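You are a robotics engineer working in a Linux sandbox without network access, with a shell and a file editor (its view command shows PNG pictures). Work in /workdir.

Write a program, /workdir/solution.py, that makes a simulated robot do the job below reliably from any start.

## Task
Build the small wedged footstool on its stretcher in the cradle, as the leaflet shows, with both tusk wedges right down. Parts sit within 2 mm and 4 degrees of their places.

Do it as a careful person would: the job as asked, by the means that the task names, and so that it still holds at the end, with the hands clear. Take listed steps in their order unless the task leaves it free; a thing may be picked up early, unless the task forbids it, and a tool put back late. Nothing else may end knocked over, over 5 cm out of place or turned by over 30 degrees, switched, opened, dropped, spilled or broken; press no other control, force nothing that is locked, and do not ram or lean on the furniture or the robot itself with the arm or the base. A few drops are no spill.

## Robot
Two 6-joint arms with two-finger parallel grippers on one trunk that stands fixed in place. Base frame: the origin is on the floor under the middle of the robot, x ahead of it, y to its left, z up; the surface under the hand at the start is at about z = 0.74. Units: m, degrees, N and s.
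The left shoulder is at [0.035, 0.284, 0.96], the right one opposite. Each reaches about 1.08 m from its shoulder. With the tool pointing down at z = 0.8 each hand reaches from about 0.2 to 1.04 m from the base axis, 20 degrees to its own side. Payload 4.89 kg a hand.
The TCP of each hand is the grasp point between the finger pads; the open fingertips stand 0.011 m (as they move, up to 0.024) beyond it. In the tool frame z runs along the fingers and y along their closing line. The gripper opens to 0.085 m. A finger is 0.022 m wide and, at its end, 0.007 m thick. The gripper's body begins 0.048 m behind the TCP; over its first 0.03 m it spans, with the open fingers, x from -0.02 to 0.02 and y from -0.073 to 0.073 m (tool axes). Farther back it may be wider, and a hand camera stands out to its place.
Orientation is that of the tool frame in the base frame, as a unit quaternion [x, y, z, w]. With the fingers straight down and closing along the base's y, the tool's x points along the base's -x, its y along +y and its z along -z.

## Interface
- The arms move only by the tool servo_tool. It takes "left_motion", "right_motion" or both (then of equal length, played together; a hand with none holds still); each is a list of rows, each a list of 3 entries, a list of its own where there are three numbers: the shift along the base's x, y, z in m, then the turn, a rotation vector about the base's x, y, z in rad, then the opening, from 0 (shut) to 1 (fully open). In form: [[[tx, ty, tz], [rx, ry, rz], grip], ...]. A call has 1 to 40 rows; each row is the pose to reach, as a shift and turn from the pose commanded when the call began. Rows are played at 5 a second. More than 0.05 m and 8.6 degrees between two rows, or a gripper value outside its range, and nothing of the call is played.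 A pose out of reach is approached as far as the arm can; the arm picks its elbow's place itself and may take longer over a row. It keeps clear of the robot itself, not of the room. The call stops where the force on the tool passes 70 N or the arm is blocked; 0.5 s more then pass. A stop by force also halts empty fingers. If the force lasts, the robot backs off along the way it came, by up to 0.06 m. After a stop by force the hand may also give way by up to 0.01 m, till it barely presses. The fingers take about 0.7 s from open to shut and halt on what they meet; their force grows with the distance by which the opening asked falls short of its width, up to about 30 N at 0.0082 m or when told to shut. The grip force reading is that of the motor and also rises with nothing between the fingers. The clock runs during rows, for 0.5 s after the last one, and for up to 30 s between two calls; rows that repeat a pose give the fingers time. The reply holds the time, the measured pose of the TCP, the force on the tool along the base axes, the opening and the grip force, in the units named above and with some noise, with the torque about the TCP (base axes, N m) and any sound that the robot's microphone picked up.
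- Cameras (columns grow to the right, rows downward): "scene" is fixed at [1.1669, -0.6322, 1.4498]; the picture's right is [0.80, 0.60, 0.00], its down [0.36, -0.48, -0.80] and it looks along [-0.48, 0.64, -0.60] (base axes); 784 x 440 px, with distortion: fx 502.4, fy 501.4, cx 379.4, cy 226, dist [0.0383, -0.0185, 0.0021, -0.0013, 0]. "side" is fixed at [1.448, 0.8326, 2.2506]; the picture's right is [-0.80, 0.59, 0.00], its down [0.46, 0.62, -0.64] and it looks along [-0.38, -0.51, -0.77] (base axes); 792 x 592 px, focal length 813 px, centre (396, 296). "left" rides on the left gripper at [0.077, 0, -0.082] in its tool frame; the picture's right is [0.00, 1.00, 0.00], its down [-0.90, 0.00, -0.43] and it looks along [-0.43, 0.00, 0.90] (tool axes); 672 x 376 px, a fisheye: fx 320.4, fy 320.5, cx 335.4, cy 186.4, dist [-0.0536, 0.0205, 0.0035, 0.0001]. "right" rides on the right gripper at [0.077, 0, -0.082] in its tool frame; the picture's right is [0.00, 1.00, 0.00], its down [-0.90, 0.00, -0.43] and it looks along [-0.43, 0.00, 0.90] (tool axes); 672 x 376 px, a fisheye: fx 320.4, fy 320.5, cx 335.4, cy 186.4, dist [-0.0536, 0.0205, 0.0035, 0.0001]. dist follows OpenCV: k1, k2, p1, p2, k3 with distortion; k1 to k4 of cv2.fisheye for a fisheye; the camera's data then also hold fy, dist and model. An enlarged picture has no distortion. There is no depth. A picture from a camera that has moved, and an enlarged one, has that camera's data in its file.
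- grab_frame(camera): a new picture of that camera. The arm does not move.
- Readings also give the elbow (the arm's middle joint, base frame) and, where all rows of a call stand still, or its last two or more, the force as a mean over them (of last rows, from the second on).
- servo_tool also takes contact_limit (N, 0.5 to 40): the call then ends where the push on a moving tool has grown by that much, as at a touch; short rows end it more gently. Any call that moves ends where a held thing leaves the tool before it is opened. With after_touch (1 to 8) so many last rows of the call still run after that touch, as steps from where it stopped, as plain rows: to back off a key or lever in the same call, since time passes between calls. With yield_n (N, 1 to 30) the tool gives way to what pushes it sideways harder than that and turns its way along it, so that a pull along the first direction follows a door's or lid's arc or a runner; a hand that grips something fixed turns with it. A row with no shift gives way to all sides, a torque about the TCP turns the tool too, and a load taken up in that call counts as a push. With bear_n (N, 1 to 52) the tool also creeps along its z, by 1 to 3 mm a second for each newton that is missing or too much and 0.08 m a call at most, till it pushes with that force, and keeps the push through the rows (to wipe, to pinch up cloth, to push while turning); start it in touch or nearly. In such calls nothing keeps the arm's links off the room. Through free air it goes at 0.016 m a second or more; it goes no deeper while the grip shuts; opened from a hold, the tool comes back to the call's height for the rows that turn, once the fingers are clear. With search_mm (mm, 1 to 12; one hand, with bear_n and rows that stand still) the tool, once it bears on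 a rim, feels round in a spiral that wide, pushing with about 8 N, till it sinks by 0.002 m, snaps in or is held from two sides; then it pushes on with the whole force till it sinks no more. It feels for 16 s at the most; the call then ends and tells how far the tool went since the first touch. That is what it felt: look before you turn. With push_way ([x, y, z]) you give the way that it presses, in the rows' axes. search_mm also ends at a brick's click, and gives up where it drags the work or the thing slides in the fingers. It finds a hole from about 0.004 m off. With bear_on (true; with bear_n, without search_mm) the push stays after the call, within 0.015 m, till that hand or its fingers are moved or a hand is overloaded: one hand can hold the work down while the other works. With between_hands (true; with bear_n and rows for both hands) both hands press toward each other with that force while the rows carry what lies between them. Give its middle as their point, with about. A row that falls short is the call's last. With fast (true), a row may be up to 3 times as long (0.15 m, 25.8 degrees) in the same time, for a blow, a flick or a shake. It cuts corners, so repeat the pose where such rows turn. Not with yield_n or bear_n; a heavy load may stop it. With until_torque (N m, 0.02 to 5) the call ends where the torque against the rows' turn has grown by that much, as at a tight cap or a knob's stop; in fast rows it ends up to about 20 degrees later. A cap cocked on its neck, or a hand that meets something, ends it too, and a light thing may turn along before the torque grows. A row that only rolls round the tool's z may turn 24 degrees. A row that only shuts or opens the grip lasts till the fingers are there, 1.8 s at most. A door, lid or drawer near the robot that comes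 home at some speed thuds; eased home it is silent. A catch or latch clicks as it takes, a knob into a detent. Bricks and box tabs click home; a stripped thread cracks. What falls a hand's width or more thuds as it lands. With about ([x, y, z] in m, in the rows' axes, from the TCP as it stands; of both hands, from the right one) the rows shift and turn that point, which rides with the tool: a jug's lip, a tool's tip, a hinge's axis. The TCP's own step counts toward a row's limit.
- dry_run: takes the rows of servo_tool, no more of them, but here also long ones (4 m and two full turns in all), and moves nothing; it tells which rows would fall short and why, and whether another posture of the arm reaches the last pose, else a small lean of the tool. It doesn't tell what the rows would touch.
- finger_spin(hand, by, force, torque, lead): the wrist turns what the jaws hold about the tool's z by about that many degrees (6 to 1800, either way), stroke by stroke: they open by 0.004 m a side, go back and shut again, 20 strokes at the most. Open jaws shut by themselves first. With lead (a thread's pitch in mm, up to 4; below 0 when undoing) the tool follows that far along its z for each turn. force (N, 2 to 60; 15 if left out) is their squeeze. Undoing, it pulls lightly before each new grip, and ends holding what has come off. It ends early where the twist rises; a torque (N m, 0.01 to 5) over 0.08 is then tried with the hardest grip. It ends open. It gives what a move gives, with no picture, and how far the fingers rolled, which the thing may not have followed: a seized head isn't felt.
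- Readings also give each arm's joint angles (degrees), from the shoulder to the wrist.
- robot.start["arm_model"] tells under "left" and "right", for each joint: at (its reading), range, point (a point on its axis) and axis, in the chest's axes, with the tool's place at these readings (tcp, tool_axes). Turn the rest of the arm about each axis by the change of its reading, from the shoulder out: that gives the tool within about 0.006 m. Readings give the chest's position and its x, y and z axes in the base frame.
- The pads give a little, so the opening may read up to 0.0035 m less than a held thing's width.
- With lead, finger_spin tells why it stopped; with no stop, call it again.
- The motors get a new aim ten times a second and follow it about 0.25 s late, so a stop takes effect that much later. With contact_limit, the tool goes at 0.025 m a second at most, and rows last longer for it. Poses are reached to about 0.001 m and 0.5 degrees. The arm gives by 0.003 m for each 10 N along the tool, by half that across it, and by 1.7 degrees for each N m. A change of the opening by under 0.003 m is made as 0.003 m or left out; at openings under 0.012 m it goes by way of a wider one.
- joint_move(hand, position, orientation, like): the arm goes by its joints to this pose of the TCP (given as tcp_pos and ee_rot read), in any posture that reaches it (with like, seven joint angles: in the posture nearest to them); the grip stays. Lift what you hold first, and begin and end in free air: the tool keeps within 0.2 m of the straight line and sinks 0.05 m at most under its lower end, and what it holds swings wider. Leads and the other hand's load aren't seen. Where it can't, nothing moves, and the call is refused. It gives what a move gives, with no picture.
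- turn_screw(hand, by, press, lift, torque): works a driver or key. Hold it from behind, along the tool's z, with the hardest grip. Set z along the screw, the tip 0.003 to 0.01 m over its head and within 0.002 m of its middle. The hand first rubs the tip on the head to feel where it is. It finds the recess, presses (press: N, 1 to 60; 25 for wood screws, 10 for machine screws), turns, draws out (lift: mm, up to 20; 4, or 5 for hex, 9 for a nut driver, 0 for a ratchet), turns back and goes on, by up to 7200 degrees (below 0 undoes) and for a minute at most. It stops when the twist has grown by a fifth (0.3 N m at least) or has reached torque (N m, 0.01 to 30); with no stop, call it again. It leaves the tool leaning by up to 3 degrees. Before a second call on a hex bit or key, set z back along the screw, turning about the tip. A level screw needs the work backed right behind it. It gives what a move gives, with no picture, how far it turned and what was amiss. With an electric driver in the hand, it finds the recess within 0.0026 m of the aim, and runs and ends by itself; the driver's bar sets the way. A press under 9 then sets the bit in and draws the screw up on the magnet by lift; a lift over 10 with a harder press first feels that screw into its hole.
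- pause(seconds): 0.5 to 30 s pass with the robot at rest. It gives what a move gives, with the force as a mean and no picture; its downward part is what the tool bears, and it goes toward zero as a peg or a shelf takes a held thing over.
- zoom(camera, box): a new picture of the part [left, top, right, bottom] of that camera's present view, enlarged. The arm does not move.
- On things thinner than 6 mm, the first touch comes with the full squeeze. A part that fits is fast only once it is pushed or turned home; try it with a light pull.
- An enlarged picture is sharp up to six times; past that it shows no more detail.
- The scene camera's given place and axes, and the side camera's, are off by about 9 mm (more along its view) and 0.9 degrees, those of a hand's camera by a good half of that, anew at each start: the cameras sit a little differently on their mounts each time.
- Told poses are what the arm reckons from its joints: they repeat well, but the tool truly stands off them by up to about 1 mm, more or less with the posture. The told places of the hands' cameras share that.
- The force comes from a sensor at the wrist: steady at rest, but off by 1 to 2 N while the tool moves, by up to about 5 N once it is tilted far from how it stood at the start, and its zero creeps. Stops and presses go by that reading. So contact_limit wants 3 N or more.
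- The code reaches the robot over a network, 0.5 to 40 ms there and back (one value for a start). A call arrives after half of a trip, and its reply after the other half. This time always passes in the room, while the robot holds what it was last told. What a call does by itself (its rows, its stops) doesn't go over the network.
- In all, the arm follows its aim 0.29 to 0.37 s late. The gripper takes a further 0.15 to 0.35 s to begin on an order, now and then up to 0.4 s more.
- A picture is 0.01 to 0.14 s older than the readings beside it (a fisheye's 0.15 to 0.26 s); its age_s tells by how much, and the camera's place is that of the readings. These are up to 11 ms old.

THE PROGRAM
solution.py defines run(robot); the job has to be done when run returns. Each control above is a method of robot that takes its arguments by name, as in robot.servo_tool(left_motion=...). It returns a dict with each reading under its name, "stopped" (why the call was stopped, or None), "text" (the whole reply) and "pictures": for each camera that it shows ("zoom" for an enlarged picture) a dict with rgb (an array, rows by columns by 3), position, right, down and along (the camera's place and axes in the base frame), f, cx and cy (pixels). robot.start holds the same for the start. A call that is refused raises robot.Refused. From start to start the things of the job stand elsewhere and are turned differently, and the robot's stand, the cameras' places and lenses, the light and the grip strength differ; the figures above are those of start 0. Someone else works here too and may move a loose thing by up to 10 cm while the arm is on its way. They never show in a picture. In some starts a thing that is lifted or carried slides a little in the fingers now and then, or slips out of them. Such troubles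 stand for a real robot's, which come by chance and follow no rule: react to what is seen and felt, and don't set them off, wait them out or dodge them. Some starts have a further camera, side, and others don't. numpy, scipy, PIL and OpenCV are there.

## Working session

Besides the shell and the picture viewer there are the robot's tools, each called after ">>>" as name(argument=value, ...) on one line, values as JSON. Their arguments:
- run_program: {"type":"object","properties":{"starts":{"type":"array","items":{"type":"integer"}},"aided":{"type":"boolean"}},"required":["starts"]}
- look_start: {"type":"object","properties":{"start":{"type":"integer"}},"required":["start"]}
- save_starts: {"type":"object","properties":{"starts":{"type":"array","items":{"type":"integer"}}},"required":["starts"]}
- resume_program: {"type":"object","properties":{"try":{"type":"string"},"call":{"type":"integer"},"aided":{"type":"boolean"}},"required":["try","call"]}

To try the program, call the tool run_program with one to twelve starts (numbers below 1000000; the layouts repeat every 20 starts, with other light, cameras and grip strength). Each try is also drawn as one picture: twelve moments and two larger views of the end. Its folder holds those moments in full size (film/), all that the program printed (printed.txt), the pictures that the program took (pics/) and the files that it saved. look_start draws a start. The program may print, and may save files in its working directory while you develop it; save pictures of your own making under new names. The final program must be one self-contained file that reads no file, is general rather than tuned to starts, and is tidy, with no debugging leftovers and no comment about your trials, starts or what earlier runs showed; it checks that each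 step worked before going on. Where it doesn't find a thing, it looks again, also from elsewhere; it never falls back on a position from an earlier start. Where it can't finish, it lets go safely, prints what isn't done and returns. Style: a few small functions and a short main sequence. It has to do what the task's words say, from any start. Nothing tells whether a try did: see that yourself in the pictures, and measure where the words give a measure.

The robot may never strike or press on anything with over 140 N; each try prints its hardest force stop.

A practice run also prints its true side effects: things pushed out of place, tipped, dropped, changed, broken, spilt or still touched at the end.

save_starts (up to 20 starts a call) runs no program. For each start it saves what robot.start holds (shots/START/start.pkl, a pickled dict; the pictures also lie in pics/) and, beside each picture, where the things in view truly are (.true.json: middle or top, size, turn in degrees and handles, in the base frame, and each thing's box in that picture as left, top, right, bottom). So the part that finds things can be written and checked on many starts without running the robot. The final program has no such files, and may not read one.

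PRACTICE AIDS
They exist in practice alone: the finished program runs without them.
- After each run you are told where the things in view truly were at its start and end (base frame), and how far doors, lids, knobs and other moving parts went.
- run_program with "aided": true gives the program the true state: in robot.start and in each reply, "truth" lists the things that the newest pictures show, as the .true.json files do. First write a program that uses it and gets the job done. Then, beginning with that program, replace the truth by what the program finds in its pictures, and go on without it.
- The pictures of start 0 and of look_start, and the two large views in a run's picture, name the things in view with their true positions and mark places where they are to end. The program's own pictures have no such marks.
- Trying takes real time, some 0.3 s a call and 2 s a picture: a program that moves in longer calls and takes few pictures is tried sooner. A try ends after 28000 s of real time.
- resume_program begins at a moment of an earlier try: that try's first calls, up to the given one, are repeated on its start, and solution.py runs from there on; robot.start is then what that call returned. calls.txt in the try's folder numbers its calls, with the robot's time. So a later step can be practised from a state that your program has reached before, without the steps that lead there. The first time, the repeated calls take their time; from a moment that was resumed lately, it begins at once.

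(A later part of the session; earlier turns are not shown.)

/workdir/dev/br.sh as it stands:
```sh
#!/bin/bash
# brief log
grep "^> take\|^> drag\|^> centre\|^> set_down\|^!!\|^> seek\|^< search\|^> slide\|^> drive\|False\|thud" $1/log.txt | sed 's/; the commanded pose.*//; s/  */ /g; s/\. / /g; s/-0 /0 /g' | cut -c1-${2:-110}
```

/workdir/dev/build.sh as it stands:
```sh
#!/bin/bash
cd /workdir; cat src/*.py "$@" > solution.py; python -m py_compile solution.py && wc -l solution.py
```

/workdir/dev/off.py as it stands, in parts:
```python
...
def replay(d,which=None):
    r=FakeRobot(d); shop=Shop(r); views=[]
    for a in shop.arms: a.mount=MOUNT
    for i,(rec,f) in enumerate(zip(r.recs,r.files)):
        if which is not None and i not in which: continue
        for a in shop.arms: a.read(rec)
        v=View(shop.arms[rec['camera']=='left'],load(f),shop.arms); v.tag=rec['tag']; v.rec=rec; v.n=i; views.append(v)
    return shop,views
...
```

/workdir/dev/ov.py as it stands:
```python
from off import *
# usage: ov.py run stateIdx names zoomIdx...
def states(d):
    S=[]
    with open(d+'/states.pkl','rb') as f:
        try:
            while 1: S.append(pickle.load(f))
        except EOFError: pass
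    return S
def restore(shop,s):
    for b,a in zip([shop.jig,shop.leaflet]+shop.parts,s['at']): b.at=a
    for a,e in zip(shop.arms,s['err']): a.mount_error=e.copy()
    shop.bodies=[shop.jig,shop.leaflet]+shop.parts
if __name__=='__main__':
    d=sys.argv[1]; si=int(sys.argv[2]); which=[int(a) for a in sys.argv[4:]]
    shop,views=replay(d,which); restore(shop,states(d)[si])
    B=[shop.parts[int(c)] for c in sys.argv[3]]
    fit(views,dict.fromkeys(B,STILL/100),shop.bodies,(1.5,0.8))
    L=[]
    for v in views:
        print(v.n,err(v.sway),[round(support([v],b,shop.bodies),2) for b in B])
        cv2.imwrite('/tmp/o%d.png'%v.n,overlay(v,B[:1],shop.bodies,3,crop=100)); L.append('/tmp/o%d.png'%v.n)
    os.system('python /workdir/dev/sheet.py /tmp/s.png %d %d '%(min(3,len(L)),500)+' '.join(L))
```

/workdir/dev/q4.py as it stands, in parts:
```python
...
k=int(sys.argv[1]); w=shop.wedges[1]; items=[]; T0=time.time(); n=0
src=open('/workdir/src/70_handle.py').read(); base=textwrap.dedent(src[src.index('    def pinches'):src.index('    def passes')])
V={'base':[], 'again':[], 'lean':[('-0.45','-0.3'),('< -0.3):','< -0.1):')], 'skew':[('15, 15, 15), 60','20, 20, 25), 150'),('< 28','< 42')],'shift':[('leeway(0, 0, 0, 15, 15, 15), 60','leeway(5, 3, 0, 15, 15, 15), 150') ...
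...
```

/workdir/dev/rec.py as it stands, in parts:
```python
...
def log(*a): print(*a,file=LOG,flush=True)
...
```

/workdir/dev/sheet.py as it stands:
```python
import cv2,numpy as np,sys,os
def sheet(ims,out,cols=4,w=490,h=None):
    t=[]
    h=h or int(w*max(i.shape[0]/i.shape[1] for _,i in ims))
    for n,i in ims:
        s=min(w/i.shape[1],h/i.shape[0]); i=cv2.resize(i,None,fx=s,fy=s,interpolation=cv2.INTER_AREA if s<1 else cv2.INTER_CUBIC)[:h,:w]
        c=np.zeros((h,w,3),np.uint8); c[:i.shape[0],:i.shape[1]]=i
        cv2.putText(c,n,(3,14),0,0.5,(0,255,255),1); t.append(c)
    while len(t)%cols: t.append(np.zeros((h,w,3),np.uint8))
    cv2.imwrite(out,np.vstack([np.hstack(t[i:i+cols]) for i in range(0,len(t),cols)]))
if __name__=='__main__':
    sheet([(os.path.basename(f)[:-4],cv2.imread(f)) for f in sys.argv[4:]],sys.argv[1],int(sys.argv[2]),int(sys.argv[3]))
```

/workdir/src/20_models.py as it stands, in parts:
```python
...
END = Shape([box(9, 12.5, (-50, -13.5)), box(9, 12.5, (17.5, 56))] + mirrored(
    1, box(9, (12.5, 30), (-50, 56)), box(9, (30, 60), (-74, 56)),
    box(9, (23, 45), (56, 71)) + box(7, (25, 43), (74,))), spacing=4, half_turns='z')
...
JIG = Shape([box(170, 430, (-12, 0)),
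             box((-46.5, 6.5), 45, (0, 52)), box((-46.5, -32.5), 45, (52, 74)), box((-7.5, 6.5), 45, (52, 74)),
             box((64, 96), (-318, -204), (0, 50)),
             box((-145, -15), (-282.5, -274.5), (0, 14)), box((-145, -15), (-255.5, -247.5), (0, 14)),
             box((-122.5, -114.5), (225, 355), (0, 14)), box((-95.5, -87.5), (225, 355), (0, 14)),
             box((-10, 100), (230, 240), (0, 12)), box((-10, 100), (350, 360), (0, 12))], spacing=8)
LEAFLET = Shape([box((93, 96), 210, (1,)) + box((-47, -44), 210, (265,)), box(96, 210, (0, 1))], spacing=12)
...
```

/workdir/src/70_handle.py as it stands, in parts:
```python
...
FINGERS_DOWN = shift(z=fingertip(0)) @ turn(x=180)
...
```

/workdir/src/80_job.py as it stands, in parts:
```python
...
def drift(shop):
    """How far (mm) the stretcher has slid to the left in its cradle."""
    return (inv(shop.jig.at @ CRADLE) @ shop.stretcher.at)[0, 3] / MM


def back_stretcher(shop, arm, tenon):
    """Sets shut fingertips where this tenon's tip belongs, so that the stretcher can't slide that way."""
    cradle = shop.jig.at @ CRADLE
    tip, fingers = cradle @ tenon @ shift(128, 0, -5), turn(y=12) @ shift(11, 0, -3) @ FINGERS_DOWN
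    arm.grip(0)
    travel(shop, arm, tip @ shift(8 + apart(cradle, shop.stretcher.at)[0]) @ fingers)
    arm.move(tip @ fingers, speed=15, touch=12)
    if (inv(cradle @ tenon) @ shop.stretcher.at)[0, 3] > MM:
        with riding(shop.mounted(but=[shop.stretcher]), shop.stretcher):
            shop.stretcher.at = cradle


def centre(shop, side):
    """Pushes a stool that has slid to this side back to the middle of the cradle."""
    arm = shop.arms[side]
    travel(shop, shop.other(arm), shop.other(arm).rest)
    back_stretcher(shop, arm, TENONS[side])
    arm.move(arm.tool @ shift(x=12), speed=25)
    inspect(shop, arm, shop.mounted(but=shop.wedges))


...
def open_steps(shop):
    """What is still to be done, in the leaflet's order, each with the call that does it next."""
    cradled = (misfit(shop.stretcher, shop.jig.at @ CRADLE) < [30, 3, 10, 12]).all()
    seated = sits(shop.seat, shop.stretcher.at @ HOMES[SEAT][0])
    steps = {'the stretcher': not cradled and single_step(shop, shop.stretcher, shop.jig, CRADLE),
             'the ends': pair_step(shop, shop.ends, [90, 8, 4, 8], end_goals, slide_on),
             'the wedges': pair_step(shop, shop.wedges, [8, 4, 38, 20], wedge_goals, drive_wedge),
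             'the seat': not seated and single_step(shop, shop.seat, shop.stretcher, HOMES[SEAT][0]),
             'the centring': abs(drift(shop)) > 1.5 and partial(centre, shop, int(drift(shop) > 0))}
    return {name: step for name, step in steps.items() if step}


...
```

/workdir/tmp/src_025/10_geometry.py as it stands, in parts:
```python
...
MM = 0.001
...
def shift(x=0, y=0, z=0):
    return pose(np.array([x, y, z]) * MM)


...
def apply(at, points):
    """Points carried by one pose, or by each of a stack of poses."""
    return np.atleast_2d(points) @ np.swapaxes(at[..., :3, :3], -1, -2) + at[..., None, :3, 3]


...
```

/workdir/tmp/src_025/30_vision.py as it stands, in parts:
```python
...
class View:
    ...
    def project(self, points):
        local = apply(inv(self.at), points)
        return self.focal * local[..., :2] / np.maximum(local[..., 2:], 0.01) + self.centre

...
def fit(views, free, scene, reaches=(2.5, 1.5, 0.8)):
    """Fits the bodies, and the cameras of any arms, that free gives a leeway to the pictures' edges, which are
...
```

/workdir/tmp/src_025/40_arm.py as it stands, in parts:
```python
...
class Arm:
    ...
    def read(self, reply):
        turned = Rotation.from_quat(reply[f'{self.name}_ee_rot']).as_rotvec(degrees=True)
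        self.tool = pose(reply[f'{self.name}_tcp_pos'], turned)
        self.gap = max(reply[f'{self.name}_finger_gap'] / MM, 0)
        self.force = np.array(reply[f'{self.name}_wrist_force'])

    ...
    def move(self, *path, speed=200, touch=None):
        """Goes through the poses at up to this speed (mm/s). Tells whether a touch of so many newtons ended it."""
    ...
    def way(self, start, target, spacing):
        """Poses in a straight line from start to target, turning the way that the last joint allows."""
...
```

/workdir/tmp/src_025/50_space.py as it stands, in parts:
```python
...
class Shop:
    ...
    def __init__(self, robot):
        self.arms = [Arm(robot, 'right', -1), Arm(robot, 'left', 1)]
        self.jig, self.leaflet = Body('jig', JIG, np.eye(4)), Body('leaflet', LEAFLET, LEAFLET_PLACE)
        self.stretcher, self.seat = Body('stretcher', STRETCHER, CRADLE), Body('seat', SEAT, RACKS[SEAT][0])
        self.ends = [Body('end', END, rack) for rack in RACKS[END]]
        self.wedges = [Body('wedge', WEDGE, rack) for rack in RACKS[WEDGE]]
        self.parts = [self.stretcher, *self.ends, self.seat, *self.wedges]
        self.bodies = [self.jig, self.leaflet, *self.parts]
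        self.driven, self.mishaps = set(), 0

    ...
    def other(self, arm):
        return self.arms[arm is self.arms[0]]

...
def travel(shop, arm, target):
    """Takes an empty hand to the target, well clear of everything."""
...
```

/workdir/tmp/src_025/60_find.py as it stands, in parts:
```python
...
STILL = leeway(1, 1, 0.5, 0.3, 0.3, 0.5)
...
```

View /tmp/s.png

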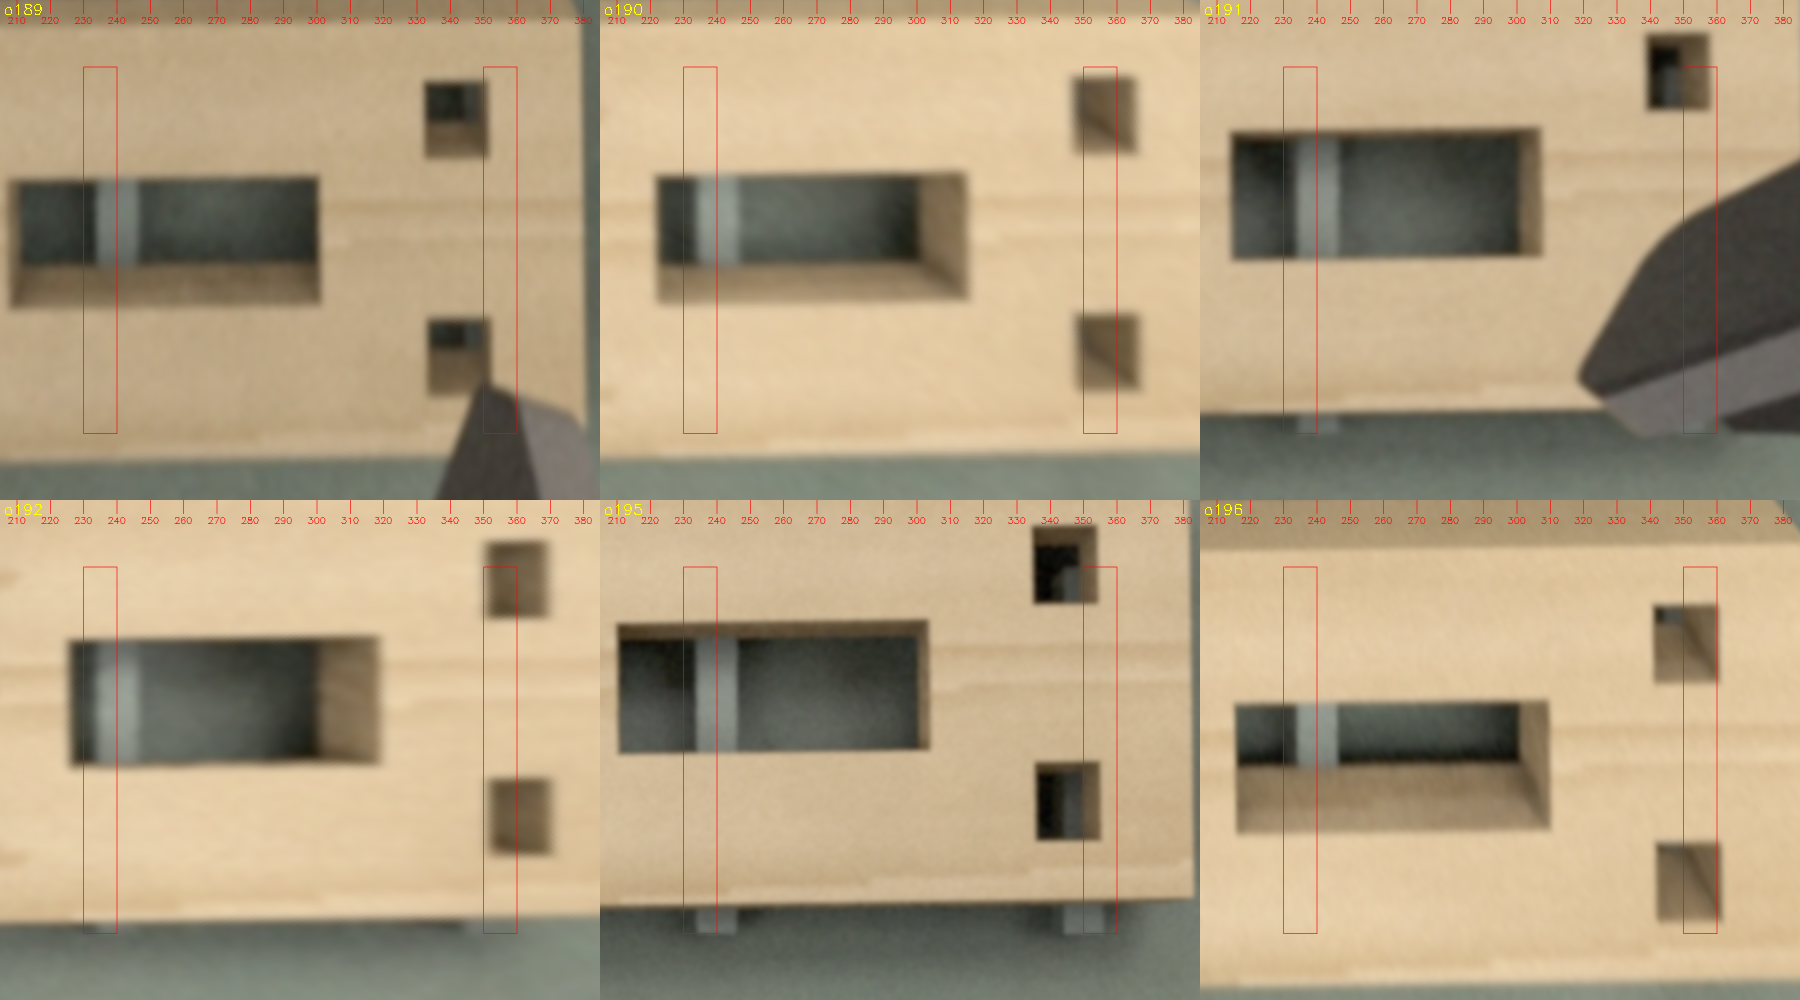

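```bash
cd /workdir && sed -i 's/box((-10, 100), (230, 240), (0, 12)), box((-10, 100), (350, 360), (0, 12))/box((-10, 100), (234, 246), (0, 12)), box((-10, 100), (344, 356), (0, 12))/' src/20_models.py && cd dev && cat > /tmp/r.py <<'E'
from ov import *
d='/workdir/runs/027_start224'
shop,views=replay(d,[185,186,187,188,189,190,191,192]); restore(shop,states(d)[15])
L=[]
def orth(v,x0,x1,y0,y1,z,k=4):
    xs=np.arange(x0,x1,1/k); ys=np.arange(y0,y1,1/k)
    P=np.stack(np.meshgrid(xs,ys,[z*1.],indexing='ij'),-1).reshape(-1,3)*MM
    px=v.project(apply(shop.jig.at,P)).reshape(len(xs),len(ys),2).astype('f4')
    im=cv2.remap(v.image[:,:,::-1].copy(),px,None,cv2.INTER_CUBIC).clip(0,255); im=(255*(im/255)**0.7).astype('u1')
    for s in JIG.solids:
        s=s/MM
        if abs(s[:,2].max()-z)<0.1:
            a,b=s.min(0),s.max(0)
            cv2.rectangle(im,(int((a[1]-y0)*k),int((a[0]-x0)*k)),(int((b[1]-y0)*k),int((b[0]-x0)*k)),(0,0,255),1)
    f='/tmp/o%d.png'%len(L); cv2.imwrite(f,im); L.append(f)
for v in views: fit([v],{shop.jig:STILL/100},shop.bodies,(1.5,0.8))
for v in views[:3]: orth(v,-155,-5,-340,-190,14)
for v in views[:3]: orth(v,5,155,-340,-190,50)
for v in views[4:7]: orth(v,-180,-30,215,365,14)
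os.system('python /workdir/dev/sheet.py /tmp/s.png 3 450 '+' '.join(L))
E
PYTHONPATH=.:$PYTHONPATH python /tmp/r.py
```

```text
(no output)
```

View /tmp/s.png

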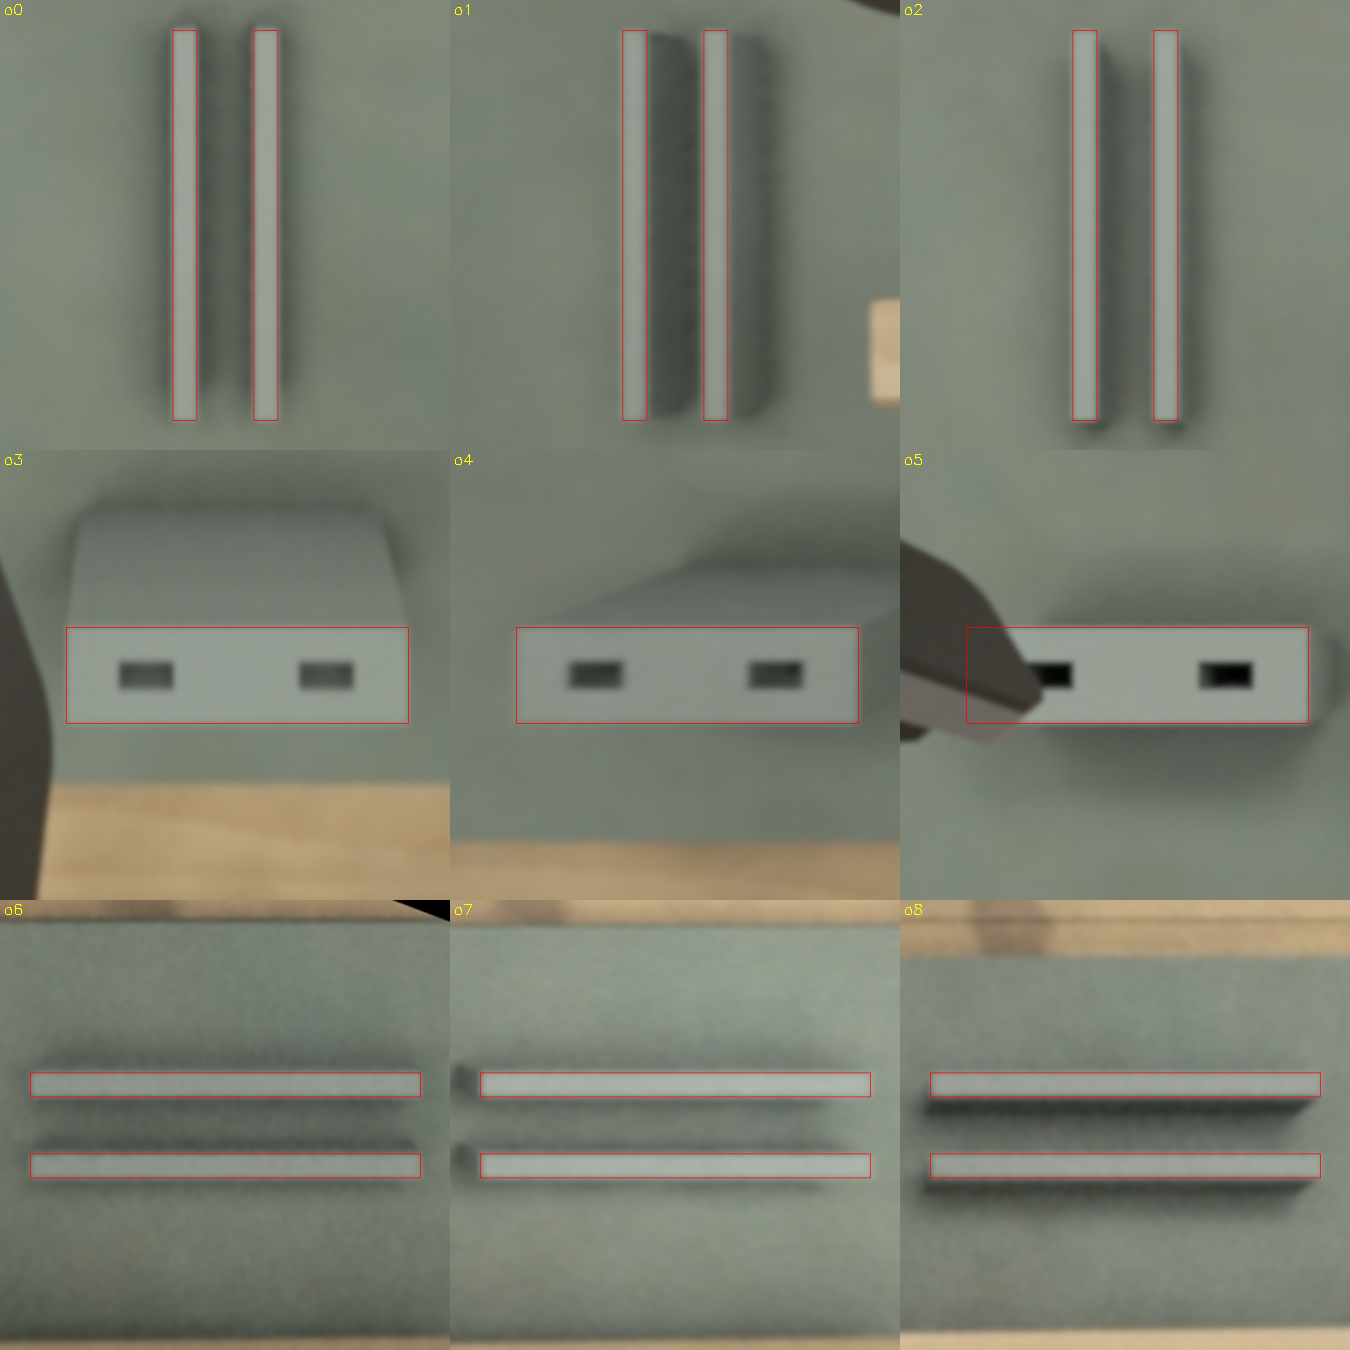

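```bash
cd /workdir && grep -A22 "^> centre" runs/027_start213/log.txt | cut -c1-170; grep -l "^> centre" runs/*/log.txt; grep -A46 "^> slide_on end 1" runs/027_start220/log.txt | grep -v ZOOM| cut -c1-170
```

```text
> centre 1
    782.9 left 3  [ 813.1   99.7 1041.7] F [-1.0, -0.2, 0.6] gap 0.0 19.0
    786.4 left 14  [740.  123.8 840.7] F [-0.1, -0.1, 0.4] gap 0.0 19.4
    788.3 left 6 12 [740.2 115.5 841.3] F [-0.8, 3.0, 0.8] gap 0.0 14.3
    789.9 left 5  [740.1 126.5 838.6] F [-0.1, -0.4, 0.0] gap 0.0 19.6
> inspect left [stretcher end end]
    793.6 left 14  [ 626.7  110.9 1041.7] F [-1.2, -1.3, -0.1] gap 0.0 19.7
    795.6 left 3  [ 626.8  110.9 1041.7] F [-1.1, -1.3, 0.0] gap 0.0846 0.2
795.6 ZOOM 91 left inspect f 619.5
    800.8 left 22  [ 627.   -84.8 1042.3] F [-1.2, -0.5, 0.5] gap 0.0846 0.0
    803.8 left 12  [ 626.7 -169.2 1042.2] F [-0.6, -0.3, -0.3] gap 0.0846 0.0
803.8 ZOOM 92 left inspect f 622.0
    808.2 left 18  [ 487.4  -28.6 1041.6] F [-0.8, -0.7, 0.5] gap 0.0846 0.0
808.2 ZOOM 93 left inspect f 710.8
    fit stretcher  4 sup 0.55 moved [-0.7  1.3  0.8 -0.  -0.   0.7] 
    fit end  4 sup 0.75 moved [ 0.7  1.3 -0.3  0.   0.   0.6] 
    fit end  4 sup 0.72 moved [-0.8  1.2 -0.  -0.   0.   0.5] 
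    fit seat  4 sup 0.83 moved [-0.1  0.3 -0.2 -0.   0.   0.5] 
== STEP t 808.2 str [ 1.2  0.5  0.6 -0.   0.   0.5]
       end 0 [ 0.4  0.4 -0.6 -0.   0.  -0.2]
       end 1 [ 0.9 -0.7 -0.2  0.  -0.  -0. ]
       seat 0 [-0.2 -0.5 -0.3  0.  -0.   0.1]
       wedge 1 [ 0.5 -0.3  0.3  0.   0.   0.3]
runs/023_start1/log.txt
runs/027_start213/log.txt
> slide_on end 1
> inspect left [end stretcher] 2
    322.9 left 13  [ 747.7   26.8 1041.7] F [-0.9, -0.7, 0.2] gap 0.0848 0.1
    327.5 left 19  [ 502.5   71.1 1041.1] F [0.3, 0.5, -1.7] gap 0.0848 0.0
    fit end  4 sup 0.73 moved [0.3 0.4 0.5 0.  0.  0.3] 
    fit stretcher  4 sup 0.70 moved [ 0.2 -0.2  0.2  0.   0.  -0. ] 
> take left end grasp([ -0.   0.  54. 127. 127.   0.] w18 c0)
    332.1 left 13  [740.1 116.6 939.7] F [-0.4, -0.2, -0.6] gap 0.0848 0.1
    fit end  1 sup 0.77 moved [-0.1 -0.2 -0.   0.   0.  -0.2] 
    334.3 left 3  [740.1 116.6 939.7] F [-0.3, -0.1, -0.5] gap 0.0279 0.0
    338.0 left 15 5 [740.9 117.2 878.4] F [-0.2, 0.3, -0.5] gap 0.0279 0.1
    339.4 left 3  [741.  117.3 880.1] F [-0.2, 0.3, -0.6] gap 0.0279 0.1
    341.1 left 3  [741.  117.3 880.2] F [0.0, -0.1, -0.2] gap 0.0179 25.8
    343.6 right 3  [ 529.6 -419.8 1100.1] F [0.4, -0.2, 0.1] gap 0.0 20.7
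    348.6 right 21  [ 740.6 -181.2  840.8] F [1.0, -1.0, 0.4] gap 0.0 21.0
    350.3 right 5 12 [ 740.5 -172.8  840.5] F [1.5, -1.6, 0.5] gap 0.0 16.3
> aim left end goal(stretcher [84.  0. -2.  0.  0.  0.])
    fit end held 4 sup 0.79 moved [ 0.4  0.1 -0.2  0.2 -0.2 -0.1] 
    352.1 left 3 9 [741.2 117.7 880.3] F [-0.9, 0.1, -0.1] gap 0.0179 25.6
    357.4 left 22 9 [741.8  66.1 880.3] F [-0.1, -0.2, -0.5] gap 0.0179 25.6
    359.7 left 8 9 [741.8  54.  880.9] F [0.1, 5.7, -0.5] gap 0.0179 25.7
> release left end
    361.5 left 3  [741.8  52.4 880.8] F [-0.1, 0.1, -0.1] gap 0.0276 0.0
    363.4 left 6  [741.8  52.3 921.3] F [-0.5, 0.0, -0.5] gap 0.0276 0.0
    364.9 right 4  [ 740.3 -179.8  838.8] F [1.1, 0.4, 0.9] gap 0.0 20.9
> inspect left [stretcher end end]
    369.9 right 21  [ 530.8 -420.  1099.8] F [0.6, -0.1, -0.7] gap 0.0 20.5
    373.0 left 11  [ 605.7   20.3 1040.5] F [0.2, 0.3, -0.2] gap 0.0276 0.1
    375.3 left 3  [ 605.8   20.4 1040.5] F [0.0, 0.5, -0.6] gap 0.0852 0.1
    380.6 left 22  [ 773.7   -1.8 1041.9] F [-0.4, -0.6, -1.0] gap 0.0852 0.0
    381.9 left 3  [ 773.6   -1.7 1042.2] F [-0.5, -0.5, -0.9] gap 0.0852 0.1
    385.9 left 16  [ 697.1  218.  1041.6] F [0.1, 0.4, -0.9] gap 0.0852 0.1
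    fit stretcher  4 sup 0.69 moved [ 0.2  1.2 -0.  -0.  -0.  -0.2] 
    fit end  4 sup 0.74 moved [-0.3  0.9 -0.3 -0.  -0.  -0.1] 
    fit end  4 sup 0.73 moved [ 0.2 -0.3 -0.9  0.2  0.2  0.3] 
== STEP t 385.9 str [ 1.2 -0.1 -0.  -0.   0.  -0.2]
       end 0 [ 1.1 -0.3 -0.1 -0.   0.  -0.1]
       end 1 [-0.  -0.1  0.3  0.  -0.   0. ]
> bring [wedge wedge]
    393.0 left 18  [ 529.5  420.2 1100. ] F [0.0, 0.2, -0.5] gap 0.0852 0.1
```

```bash
cd /workdir && cp -r src tmp/src_027 && cat dev/ed.py && cd dev && cat > /tmp/e.py <<'E'
import re
def sub(f,a,b):
    p='/workdir/src/'+f; s=open(p).read(); assert s.count(a)==1,(f,a,s.count(a)); open(p,'w').write(s.replace(a,b))
sub('80_job.py',"shift(11, 0, -3) @ FINGERS_DOWN","shift(11.9, 0, -3) @ FINGERS_DOWN")
sub('80_job.py','''    """Sets shut fingertips where this tenon's tip belongs, so that the stretcher can't slide that way."""''',
'''    """Sets shut fingertips where this tenon's tip belongs, so that the stretcher can't slide that way. The second
    move there makes up for what the arm gives if it has to push."""''')
sub('80_job.py','''    arm.move(tip @ fingers, speed=15, touch=12)
''','''    if not arm.move(tip @ fingers, speed=15, touch=12):
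        arm.move(tip @ fingers, speed=15, touch=6)
''')
sub('80_job.py','''    arm = shop.arms[side]
    travel(shop, shop.other(arm), shop.other(arm).rest)
    back_stretcher''','''    arm = shop.arms[side]
    shop.centrings += 1
    travel(shop, shop.other(arm), shop.other(arm).rest)
    back_stretcher''')
sub('80_job.py','''    steps = {'the stretcher\'''','''    centred = abs(drift(shop)) < 1 + 0.4 * shop.centrings
    steps = {'the stretcher\'''')
sub('80_job.py',"abs(drift(shop)) > 1.5 and partial","not centred and partial")
sub('50_space.py',"self.driven, self.mishaps = set(), 0","self.driven, self.centrings, self.mishaps = set(), 0, 0")
E
python /tmp/e.py; cd ..; dev/around.sh runs/027_start221 2 22 3; dev/br.sh runs/027_start221 | tail -22;  dev/br.sh runs/027_start212 | tail -28
```

```text
def edit(f,*pairs):
    f='/workdir/'+f; s=open(f).read()
    for a,b in pairs:
        assert a in s,(f,a)
        s=s.replace(a,b)
    open(f,'w').write(s)
def swap(f,start,end,new):
    f='/workdir/'+f; s=open(f).read(); a=s.index(start); b=s.index(end,a+1) if end else len(s)
    open(f,'w').write(s[:a]+new+s[b:])
> inspect right [stretcher end end] 2
 722.0 right 20 [ 653.4 23. 1041.2] F [-0.6, -0.5, 0.1] gap 0.0851 0.0
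722.0 ZOOM 81 right inspect f 664.6
 727.2 right 22 [ 793.4 100.2 1041.8] F [1.5, 0.9, 1.7] gap 0.0851 0.0
 729.0 right 6 [ 813.7 111.3 1041.6] F [1.5, 1.2, 3.0] gap 0.0851 0.1
729.0 ZOOM 82 right inspect f 588.2
 fit stretcher 4 sup 0.65 moved [ 0.1 0.4 -1.2 0. 0. 0. ] 
 fit end 4 sup 0.79 moved [ 0.1 0.4 -1.1 0. 0. -0.1] 
 fit end 4 sup 0.76 moved [-0.1 0.8 -0.7 0. -0. 0. ] 
> inspect right [wedge] 2
 733.6 right 11 [ 811.9 -74.3 1041.1] F [1.9, 0.8, 3.0] gap 0.0851 0.1
733.6 ZOOM 83 right inspect f 1788.5
 738.2 right 19 [ 524. 89.5 1041.5] F [-0.2, -0.5, -0.3] gap 0.0851 0.0
738.2 ZOOM 84 right inspect f 1786.4
 fit wedge 4 sup 0.73 moved [-0.5 -0.8 -1.4 -0. -0. -0. ] 
> take right wedge grasp([ 15. 0. 38. 166. -0. -69.] w16 c32)
 743.5 right 20 [ 780.6 -208.6 816.4] F [2.7, 0.8, 4.3] gap 0.0851 0.0
743.5 ZOOM 85 right take f 1057.8
 fit wedge 1 sup 0.70 moved [ 0.1 0.2 0. -0. -0. 0. ] 
 745.4 right 3 [ 780.5 -208.6 816.5] F [3.0, 0.6, 3.8] gap 0.0255 0.0
 748.9 right 16 5 [ 781.6 -168.7 777. ] F [2.7, 1.1, 4.8] gap 0.026 0.0 stopped in row 15 (right hand): TOUCH
 751.4 right 9 [ 781. -209.2 816.4] F [2.1, 1.1, 4.4] gap 0.026 0.0
!! Mishap: the fingers met something before they were round the wedge
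> stand_clear
 756.3 right 21 [ 529.6 -419.9 1100.3] F [-0.1, 0.4, 0.3] gap 0.026 0.0
 758.1 right 3 [ 529.6 -419.8 1100.3] F [-0.4, 0.3, 0.3] gap 0.0851 0.1
> set_down right wedge goal(stretcher [-104 0 2 0 0 180.])
!! Mishap: stopped in row 21 (right hand): the held thing left the tool
< search True 4.8s
> seek wedge
< search True 2.3s
> drag wedge
> seek wedge
< search True 2.1s
> take right wedge grasp([ 18 0 24 127 0 -127.] w16 c38)
> set_down right wedge goal(jig [ -30 -200 9 69 -69 69.])
> take right wedge grasp([ 15 0 38 166 0 -69.] w16 c32)
!! Mishap: the fingers met something before they were round the wedge
> take right wedge grasp([ 14 0 38 173 0 -48.] w16 c8)
> set_down right wedge goal(stretcher [-104 0 2 0 0 180.])
> drive_wedge wedge 0
> take right wedge grasp([ 0 7 43 116 116 -21.] w18.7 c26)
> set_down right wedge goal(stretcher [104 0 2 0 0 0.])
> drive_wedge wedge 1
> take left seat grasp([ 0 40 7 0 180 0.] w43 c0)
> set_down left seat goal(stretcher [ 0 0 62 0 0 0.])
!! The footstool is built.
!! time 1252.7 pictures 144 cpu 143
> take left end grasp([ 0 0 54 127 127 0.] w18 c0)
> take right wedge grasp([ 8 0 41 179 0 -16.] w16 c2)
!! Mishap: stopped in row 7 (right hand): the held thing left the tool
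< search True 4.8s
> seek wedge
< search True 2.2s
> take right wedge grasp([ 0 20 31 84 84 -59.] w18.7 c38)
> set_down right wedge goal(jig [ -30 -180 7 85 0 0.])
> take right wedge grasp([ 0 14 43 107 107 -34.] w18.7 c36)
> set_down right wedge goal(stretcher [104 0 2 0 0 0.])
> drive_wedge wedge 1
> take right wedge grasp([ 8 0 41 179 0 -16.] w16 c2)
> set_down right wedge goal(stretcher [-104 0 2 0 0 180.])
!! Mishap: stopped in row 14 (right hand): the held thing left the tool
< search True 4.7s
> seek wedge
< search True 2.1s
> take right wedge grasp([-23 0 -22 0 90 0.] w8 c82)
> set_down right wedge goal(jig [-110 -180 7 62 62 -74.])
> take right wedge grasp([-13 0 36 166 0 69.] w16 c26)
> set_down right wedge goal(jig [ 80 -290 38 0 0 -90.])
> take right wedge grasp([ 8 0 41 179 0 -16.] w16 c2)
> set_down right wedge goal(stretcher [-104 0 2 0 0 180.])
> drive_wedge wedge 0
> take left seat grasp([ 0 40 7 0 180 0.] w43 c0)
> set_down left seat goal(stretcher [ 0 0 62 0 0 0.])
!! The footstool is built.
!! time 1420.7 pictures 173 cpu 152
```

```bash
cd /workdir && dev/build.sh dev/rec.py dev/trace.py; awk 'length>120' src/*.py; cat > dev/dr.sh <<'E'
#!/bin/bash
for d in /workdir/runs/$1_*; do printf "%s " ${d##*_}; grep "== STEP\|^> centre\|^> slide" $d/log.txt | awk '{ if ($1==">") printf "%s ", toupper(substr($2,1,1)); else {sub(/.*str \[ */,""); split($0,a," "); printf "%s ", a[1]} } END {print ""}'; done
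E
chmod +x dev/dr.sh
```

```text
1480 solution.py
```

>>> run_program(starts=[301,302,303,304,305,306,307,308,309,321,323,324])

```text
start 301: the program ran to its end; ended at 805 s after 313 calls; force stops 0; side effects: none; picture: runs/028_start301/film.png
truly, at the start (base frame, m): stool end middle [0.73, -0.195, 0.826], turned 90.0 degrees; stool end middle [0.705, 0.36, 0.826], turned -180.0 degrees; tusk wedge middle [0.89, -0.22, 0.788], turned 90.0 degrees; tusk wedge middle [0.89, -0.16, 0.788], turned 90.0 degrees; stool seat middle [0.855, 0.365, 0.772], turned 90.0 degrees; footstool leaflet middle [0.522, 0.07, 0.873], turned 90.0 degrees; stool stretcher middle [0.79, 0.07, 0.828], turned 90.0 degrees
truly, at the end (base frame, m): stool end middle [0.79, -0.014, 0.826], turned 91.0 degrees; stool end middle [0.789, 0.155, 0.826], turned 91.0 degrees; tusk wedge middle [0.789, 0.174, 0.83], turned 91.0 degrees; tusk wedge middle [0.791, -0.033, 0.829], turned -89.0 degrees; stool seat middle [0.79, 0.07, 0.89], turned 91.0 degrees; footstool leaflet middle [0.522, 0.07, 0.873], turned 90.0 degrees
The footstool is built.
time 804.6 pictures 91 cpu 81

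start 302: the program ran to its end; ended at 861 s after 332 calls; force stops 0; side effects: none; picture: runs/028_start302/film.png
truly, at the start (base frame, m): stool end middle [0.68, -0.295, 0.826], turned 90.0 degrees; stool end middle [0.655, 0.26, 0.826], turned -180.0 degrees; tusk wedge middle [0.84, -0.32, 0.788], turned 90.0 degrees; tusk wedge middle [0.84, -0.26, 0.788], turned 90.0 degrees; stool seat middle [0.805, 0.265, 0.772], turned 90.0 degrees; footstool leaflet middle [0.473, -0.008, 0.873], turned 90.0 degrees; stool stretcher middle [0.74, -0.03, 0.828], turned 90.0 degrees
truly, at the end (base frame, m): stool end middle [0.74, -0.114, 0.826], turned 91.0 degrees; stool end middle [0.74, 0.054, 0.826], turned -90.0 degrees; tusk wedge middle [0.74, -0.133, 0.829], turned -90.0 degrees; tusk wedge middle [0.74, 0.074, 0.829], turned 90.0 degrees; stool seat middle [0.74, -0.03, 0.89], turned 90.0 degrees
The footstool is built.
time 860.5 pictures 94 cpu 86

start 303: the program ran to its end; ended at 1853 s after 714 calls; force stops 0; side effects: none; picture: runs/028_start303/film.png
truly, at the start (base frame, m): stool end middle [0.73, -0.295, 0.826], turned 90.0 degrees; stool end middle [0.705, 0.26, 0.826], turned -180.0 degrees; tusk wedge middle [0.89, -0.32, 0.788], turned 90.0 degrees; tusk wedge middle [0.89, -0.26, 0.788], turned 90.0 degrees; stool seat middle [0.855, 0.265, 0.772], turned 90.0 degrees; footstool leaflet middle [0.527, -0.034, 0.873], turned 90.0 degrees; stool stretcher middle [0.79, -0.03, 0.828], turned 90.0 degrees
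truly, at the end (base frame, m): stool end middle [0.79, -0.115, 0.826], turned 90.0 degrees; stool end middle [0.789, 0.054, 0.826], turned 90.0 degrees; tusk wedge middle [0.789, 0.072, 0.829], turned 89.0 degrees; tusk wedge middle [0.79, -0.134, 0.829], turned -90.0 degrees; stool seat middle [0.789, -0.031, 0.89], turned 90.0 degrees
Mishap: stopped in row 6 (right hand): the held thing left the tool; the commanded pose is now the measured one
Mishap: stopped in row 12 (right hand): the held thing left the tool; the commanded pose is now the measured one
Mishap: the right hand was held up
Mishap: the wedge has moved
The footstool is built.
time 1852.6 pictures 215 cpu 230

start 304: the program ran to its end; ended at 21345 s after 8839 calls; force stops 0; side effects: none; picture: runs/028_start304/film.png
truly, at the start (base frame, m): stool end middle [0.78, -0.245, 0.826], turned 90.0 degrees; stool end middle [0.755, 0.31, 0.826], turned -180.0 degrees; tusk wedge middle [0.94, -0.27, 0.788], turned 90.0 degrees; tusk wedge middle [0.94, -0.21, 0.788], turned 90.0 degrees; stool seat middle [0.905, 0.315, 0.772], turned 90.0 degrees; footstool leaflet middle [0.572, 0.02, 0.873], turned 90.0 degrees; stool stretcher middle [0.84, 0.02, 0.828], turned 90.0 degrees
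truly, at the end (base frame, m): stool end middle [0.841, -0.065, 0.826], turned 90.0 degrees; stool end middle [0.841, 0.103, 0.826], turned -90.0 degrees; tusk wedge middle [0.772, -0.17, 0.759], turned -109.0 degrees; tusk wedge middle [0.941, -0.21, 0.788], turned 90.0 degrees; stool seat middle [0.905, 0.315, 0.772], turned 90.0 degrees
Mishap: stopped in row 20 (right hand): the held thing left the tool; the commanded pose is now the measured one
Mishap: the work makes no headway
Mishap: the work makes no headway
Mishap: the work makes no headway
Mishap: the work makes no headway
Mishap: stopped in row 7 (right hand): the held thing left the tool; the commanded pose is now the measured one
Mishap: stopped in row 17 (right hand): the held thing left the tool; the commanded pose is now the measured one
Mishap: the work makes no headway
Mishap: stopped in row 12 (right hand): the held thing left the tool; the commanded pose is now the measured one
Mishap: the work makes no headway
Mishap: the work makes no headway
Mishap: the work makes no headway
Mishap: the work makes no headway
Mishap: the work makes no headway
Mishap: the work makes no headway
Mishap: the work makes no headway
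Mishap: stopped in row 9 (right hand): the held thing left the tool; the commanded pose is now the measured one
Mishap: the work makes no headway
Mishap: stopped in row 17 (right hand): the held thing left the tool; the commanded pose is now the measured one
Mishap: stopped in row 21 (right hand): the held thing left the tool; the commanded pose is now the measured one
Not done: the wedges, the seat
time 21344.5 pictures 2748 cpu 2506

start 305: the program ran to its end; ended at 804 s after 319 calls; force stops 0; side effects: none; picture: runs/028_start305/film.png
truly, at the start (base frame, m): stool end middle [0.73, -0.345, 0.826], turned 90.0 degrees; stool end middle [0.705, 0.21, 0.826], turned -180.0 degrees; tusk wedge middle [0.89, -0.37, 0.788], turned 90.0 degrees; tusk wedge middle [0.89, -0.31, 0.788], turned 90.0 degrees; stool seat middle [0.855, 0.215, 0.772], turned 90.0 degrees; footstool leaflet middle [0.522, -0.08, 0.873], turned 90.0 degrees
truly, at the end (base frame, m): stool end middle [0.79, -0.165, 0.826], turned 90.0 degrees; stool end middle [0.79, 0.004, 0.826], turned 90.0 degrees; tusk wedge middle [0.79, 0.023, 0.829], turned 90.0 degrees; tusk wedge middle [0.791, -0.183, 0.829], turned -90.0 degrees; stool seat middle [0.79, -0.081, 0.89], turned 90.0 degrees; footstool leaflet middle [0.522, -0.08, 0.873], turned 90.0 degrees
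truly, parts that move: veneer press platen slides from 0 (shut) to 50 (open) mm: 0 at the start, 0 to 0 on the way, 0 at the end; veneer press wheel turns from 0 (shut) to 1500 (open) degrees: 0 at the start, 0 to 0 on the way, 0 at the end
The footstool is built.
time 804.3 pictures 91 cpu 83

start 306: the program ran to its end; ended at 796 s after 310 calls; force stops 0; side effects: none; picture: runs/028_start306/film.png
truly, at the start (base frame, m): stool end middle [0.68, -0.295, 0.826], turned 90.0 degrees; stool end middle [0.655, 0.26, 0.826], turned -180.0 degrees; tusk wedge middle [0.84, -0.32, 0.788], turned 90.0 degrees; tusk wedge middle [0.84, -0.26, 0.788], turned 90.0 degrees; stool seat middle [0.805, 0.265, 0.772], turned 90.0 degrees; footstool leaflet middle [0.472, -0.03, 0.873], turned 90.0 degrees; stool stretcher middle [0.74, -0.03, 0.828], turned 90.0 degrees
truly, at the end (base frame, m): stool end middle [0.739, -0.114, 0.826], turned 90.0 degrees; stool end middle [0.74, 0.055, 0.826], turned 90.0 degrees; tusk wedge middle [0.739, -0.133, 0.829], turned -91.0 degrees; tusk wedge middle [0.741, 0.074, 0.829], turned 90.0 degrees; stool seat middle [0.74, -0.03, 0.89], turned 90.0 degrees
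The footstool is built.
time 795.5 pictures 91 cpu 84

start 307: the program ran to its end; ended at 2438 s after 972 calls; force stops 0; side effects: none; picture: runs/028_start307/film.png
truly, at the start (base frame, m): stool end middle [0.73, -0.345, 0.826], turned 90.0 degrees; stool end middle [0.705, 0.21, 0.826], turned -180.0 degrees; tusk wedge middle [0.89, -0.37, 0.788], turned 90.0 degrees; tusk wedge middle [0.89, -0.31, 0.788], turned 90.0 degrees; stool seat middle [0.855, 0.215, 0.772], turned 90.0 degrees; footstool leaflet middle [0.522, -0.08, 0.873], turned 90.0 degrees; stool stretcher middle [0.79, -0.08, 0.828], turned 90.0 degrees
truly, at the end (base frame, m): stool end middle [0.791, -0.165, 0.826], turned 91.0 degrees; stool end middle [0.789, 0.005, 0.826], turned 91.0 degrees; tusk wedge middle [0.79, 0.023, 0.83], turned 91.0 degrees; tusk wedge middle [0.791, -0.183, 0.83], turned -89.0 degrees; stool seat middle [0.79, -0.08, 0.89], turned 91.0 degrees; footstool leaflet middle [0.522, -0.08, 0.873], turned 90.0 degrees
Mishap: stopped in row 11 (right hand): the held thing left the tool; the commanded pose is now the measured one
Mishap: the right hand was held up
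Mishap: the wedge does not go to its place
Mishap: stopped in row 13 (right hand): the held thing left the tool; the commanded pose is now the measured one
Mishap: the wedge does not go to its place
Mishap: the wedge does not go to its place
The footstool is built.
time 2437.6 pictures 321 cpu 295

start 308: the program ran to its end; ended at 1179 s after 458 calls; force stops 0; side effects: none; picture: runs/028_start308/film.png
truly, at the start (base frame, m): stool end middle [0.68, -0.295, 0.826], turned 90.0 degrees; stool end middle [0.655, 0.26, 0.826], turned -180.0 degrees; tusk wedge middle [0.84, -0.32, 0.788], turned 90.0 degrees; tusk wedge middle [0.84, -0.26, 0.788], turned 90.0 degrees; stool seat middle [0.805, 0.265, 0.772], turned 90.0 degrees; footstool leaflet middle [0.472, -0.03, 0.873], turned 90.0 degrees; stool stretcher middle [0.74, -0.03, 0.828], turned 90.0 degrees
truly, at the end (base frame, m): stool end middle [0.74, -0.115, 0.826], turned 90.0 degrees; stool end middle [0.74, 0.054, 0.826], turned 90.0 degrees; tusk wedge middle [0.74, -0.134, 0.829], turned -89.0 degrees; tusk wedge middle [0.741, 0.072, 0.829], turned 90.0 degrees; stool seat middle [0.74, -0.031, 0.89], turned 90.0 degrees
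Mishap: stopped in row 22 (right hand): the held thing left the tool; the commanded pose is now the measured one
The footstool is built.
time 1178.9 pictures 132 cpu 134

start 309: the program ran to its end; ended at 828 s after 316 calls; force stops 0; side effects: none; picture: runs/028_start309/film.png
truly, at the start (base frame, m): stool end middle [0.73, -0.345, 0.826], turned 90.0 degrees; stool end middle [0.705, 0.21, 0.826], turned -180.0 degrees; tusk wedge middle [0.89, -0.37, 0.788], turned 90.0 degrees; tusk wedge middle [0.89, -0.31, 0.788], turned 90.0 degrees; stool seat middle [0.855, 0.215, 0.772], turned 90.0 degrees; footstool leaflet middle [0.522, -0.08, 0.873], turned 90.0 degrees; stool stretcher middle [0.79, -0.08, 0.828], turned 90.0 degrees
truly, at the end (base frame, m): stool end middle [0.79, -0.165, 0.826], turned 91.0 degrees; stool end middle [0.79, 0.004, 0.826], turned 90.0 degrees; tusk wedge middle [0.791, 0.023, 0.829], turned 90.0 degrees; tusk wedge middle [0.79, -0.184, 0.829], turned -90.0 degrees; stool seat middle [0.79, -0.081, 0.89], turned 90.0 degrees; footstool leaflet middle [0.522, -0.08, 0.873], turned 90.0 degrees
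truly, parts that move: veneer press platen slides from 0 (shut) to 50 (open) mm: 0 at the start, 0 to 0 on the way, 0 at the end
The footstool is built.
time 828.3 pictures 90 cpu 83

start 321: the program ran to its end; ended at 2357 s after 891 calls; force stops 0; side effects: none; picture: runs/028_start321/film.png
truly, at the start (base frame, m): stool end middle [0.73, -0.195, 0.826], turned 90.0 degrees; stool end middle [0.705, 0.36, 0.826], turned -180.0 degrees; tusk wedge middle [0.89, -0.22, 0.788], turned 90.0 degrees; tusk wedge middle [0.89, -0.16, 0.788], turned 90.0 degrees; stool seat middle [0.855, 0.365, 0.772], turned 90.0 degrees; footstool leaflet middle [0.522, 0.07, 0.873], turned 90.0 degrees
truly, at the end (base frame, m): stool end middle [0.79, -0.015, 0.826], turned 90.0 degrees; stool end middle [0.79, 0.154, 0.826], turned -90.0 degrees; tusk wedge middle [0.79, -0.034, 0.829], turned -90.0 degrees; tusk wedge middle [0.79, 0.173, 0.829], turned 90.0 degrees; stool seat middle [0.79, 0.069, 0.89], turned 90.0 degrees; footstool leaflet middle [0.522, 0.07, 0.873], turned 90.0 degrees
Mishap: stopped in row 22 (right hand): the held thing left the tool; the commanded pose is now the measured one
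Mishap: stopped in row 9 (right hand): the held thing left the tool; the commanded pose is now the measured one
Mishap: stopped in row 12 (right hand): the held thing left the tool; the commanded pose is now the measured one
The footstool is built.
time 2356.9 pictures 277 cpu 245

start 323: the program ran to its end; ended at 808 s after 316 calls; force stops 0; side effects: none; picture: runs/028_start323/film.png
truly, at the start (base frame, m): stool end middle [0.73, -0.295, 0.826], turned 90.0 degrees; stool end middle [0.705, 0.26, 0.826], turned -180.0 degrees; tusk wedge middle [0.89, -0.32, 0.788], turned 90.0 degrees; tusk wedge middle [0.89, -0.26, 0.788], turned 90.0 degrees; stool seat middle [0.855, 0.265, 0.772], turned 90.0 degrees; footstool leaflet middle [0.527, -0.034, 0.873], turned 90.0 degrees; stool stretcher middle [0.79, -0.03, 0.828], turned 90.0 degrees
truly, at the end (base frame, m): stool end middle [0.79, -0.115, 0.826], turned 90.0 degrees; stool end middle [0.79, 0.054, 0.826], turned 90.0 degrees; tusk wedge middle [0.79, 0.073, 0.829], turned 90.0 degrees; tusk wedge middle [0.79, -0.134, 0.829], turned -90.0 degrees; stool seat middle [0.79, -0.03, 0.89], turned 90.0 degrees
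The footstool is built.
time 808.1 pictures 90 cpu 82

start 324: the program ran to its end; ended at 837 s after 323 calls; force stops 0; side effects: none; picture: runs/028_start324/film.png
truly, at the start (base frame, m): stool end middle [0.78, -0.245, 0.826], turned 90.0 degrees; stool end middle [0.755, 0.31, 0.826], turned -180.0 degrees; tusk wedge middle [0.94, -0.27, 0.788], turned 90.0 degrees; tusk wedge middle [0.94, -0.21, 0.788], turned 90.0 degrees; stool seat middle [0.905, 0.315, 0.772], turned 90.0 degrees; footstool leaflet middle [0.572, 0.02, 0.873], turned 90.0 degrees
truly, at the end (base frame, m): stool end middle [0.84, -0.066, 0.826], turned 90.0 degrees; stool end middle [0.839, 0.104, 0.826], turned 90.0 degrees; tusk wedge middle [0.841, -0.084, 0.829], turned -89.0 degrees; tusk wedge middle [0.839, 0.122, 0.83], turned 90.0 degrees; stool seat middle [0.839, 0.019, 0.89], turned 90.0 degrees
The footstool is built.
time 836.6 pictures 92 cpu 82
```

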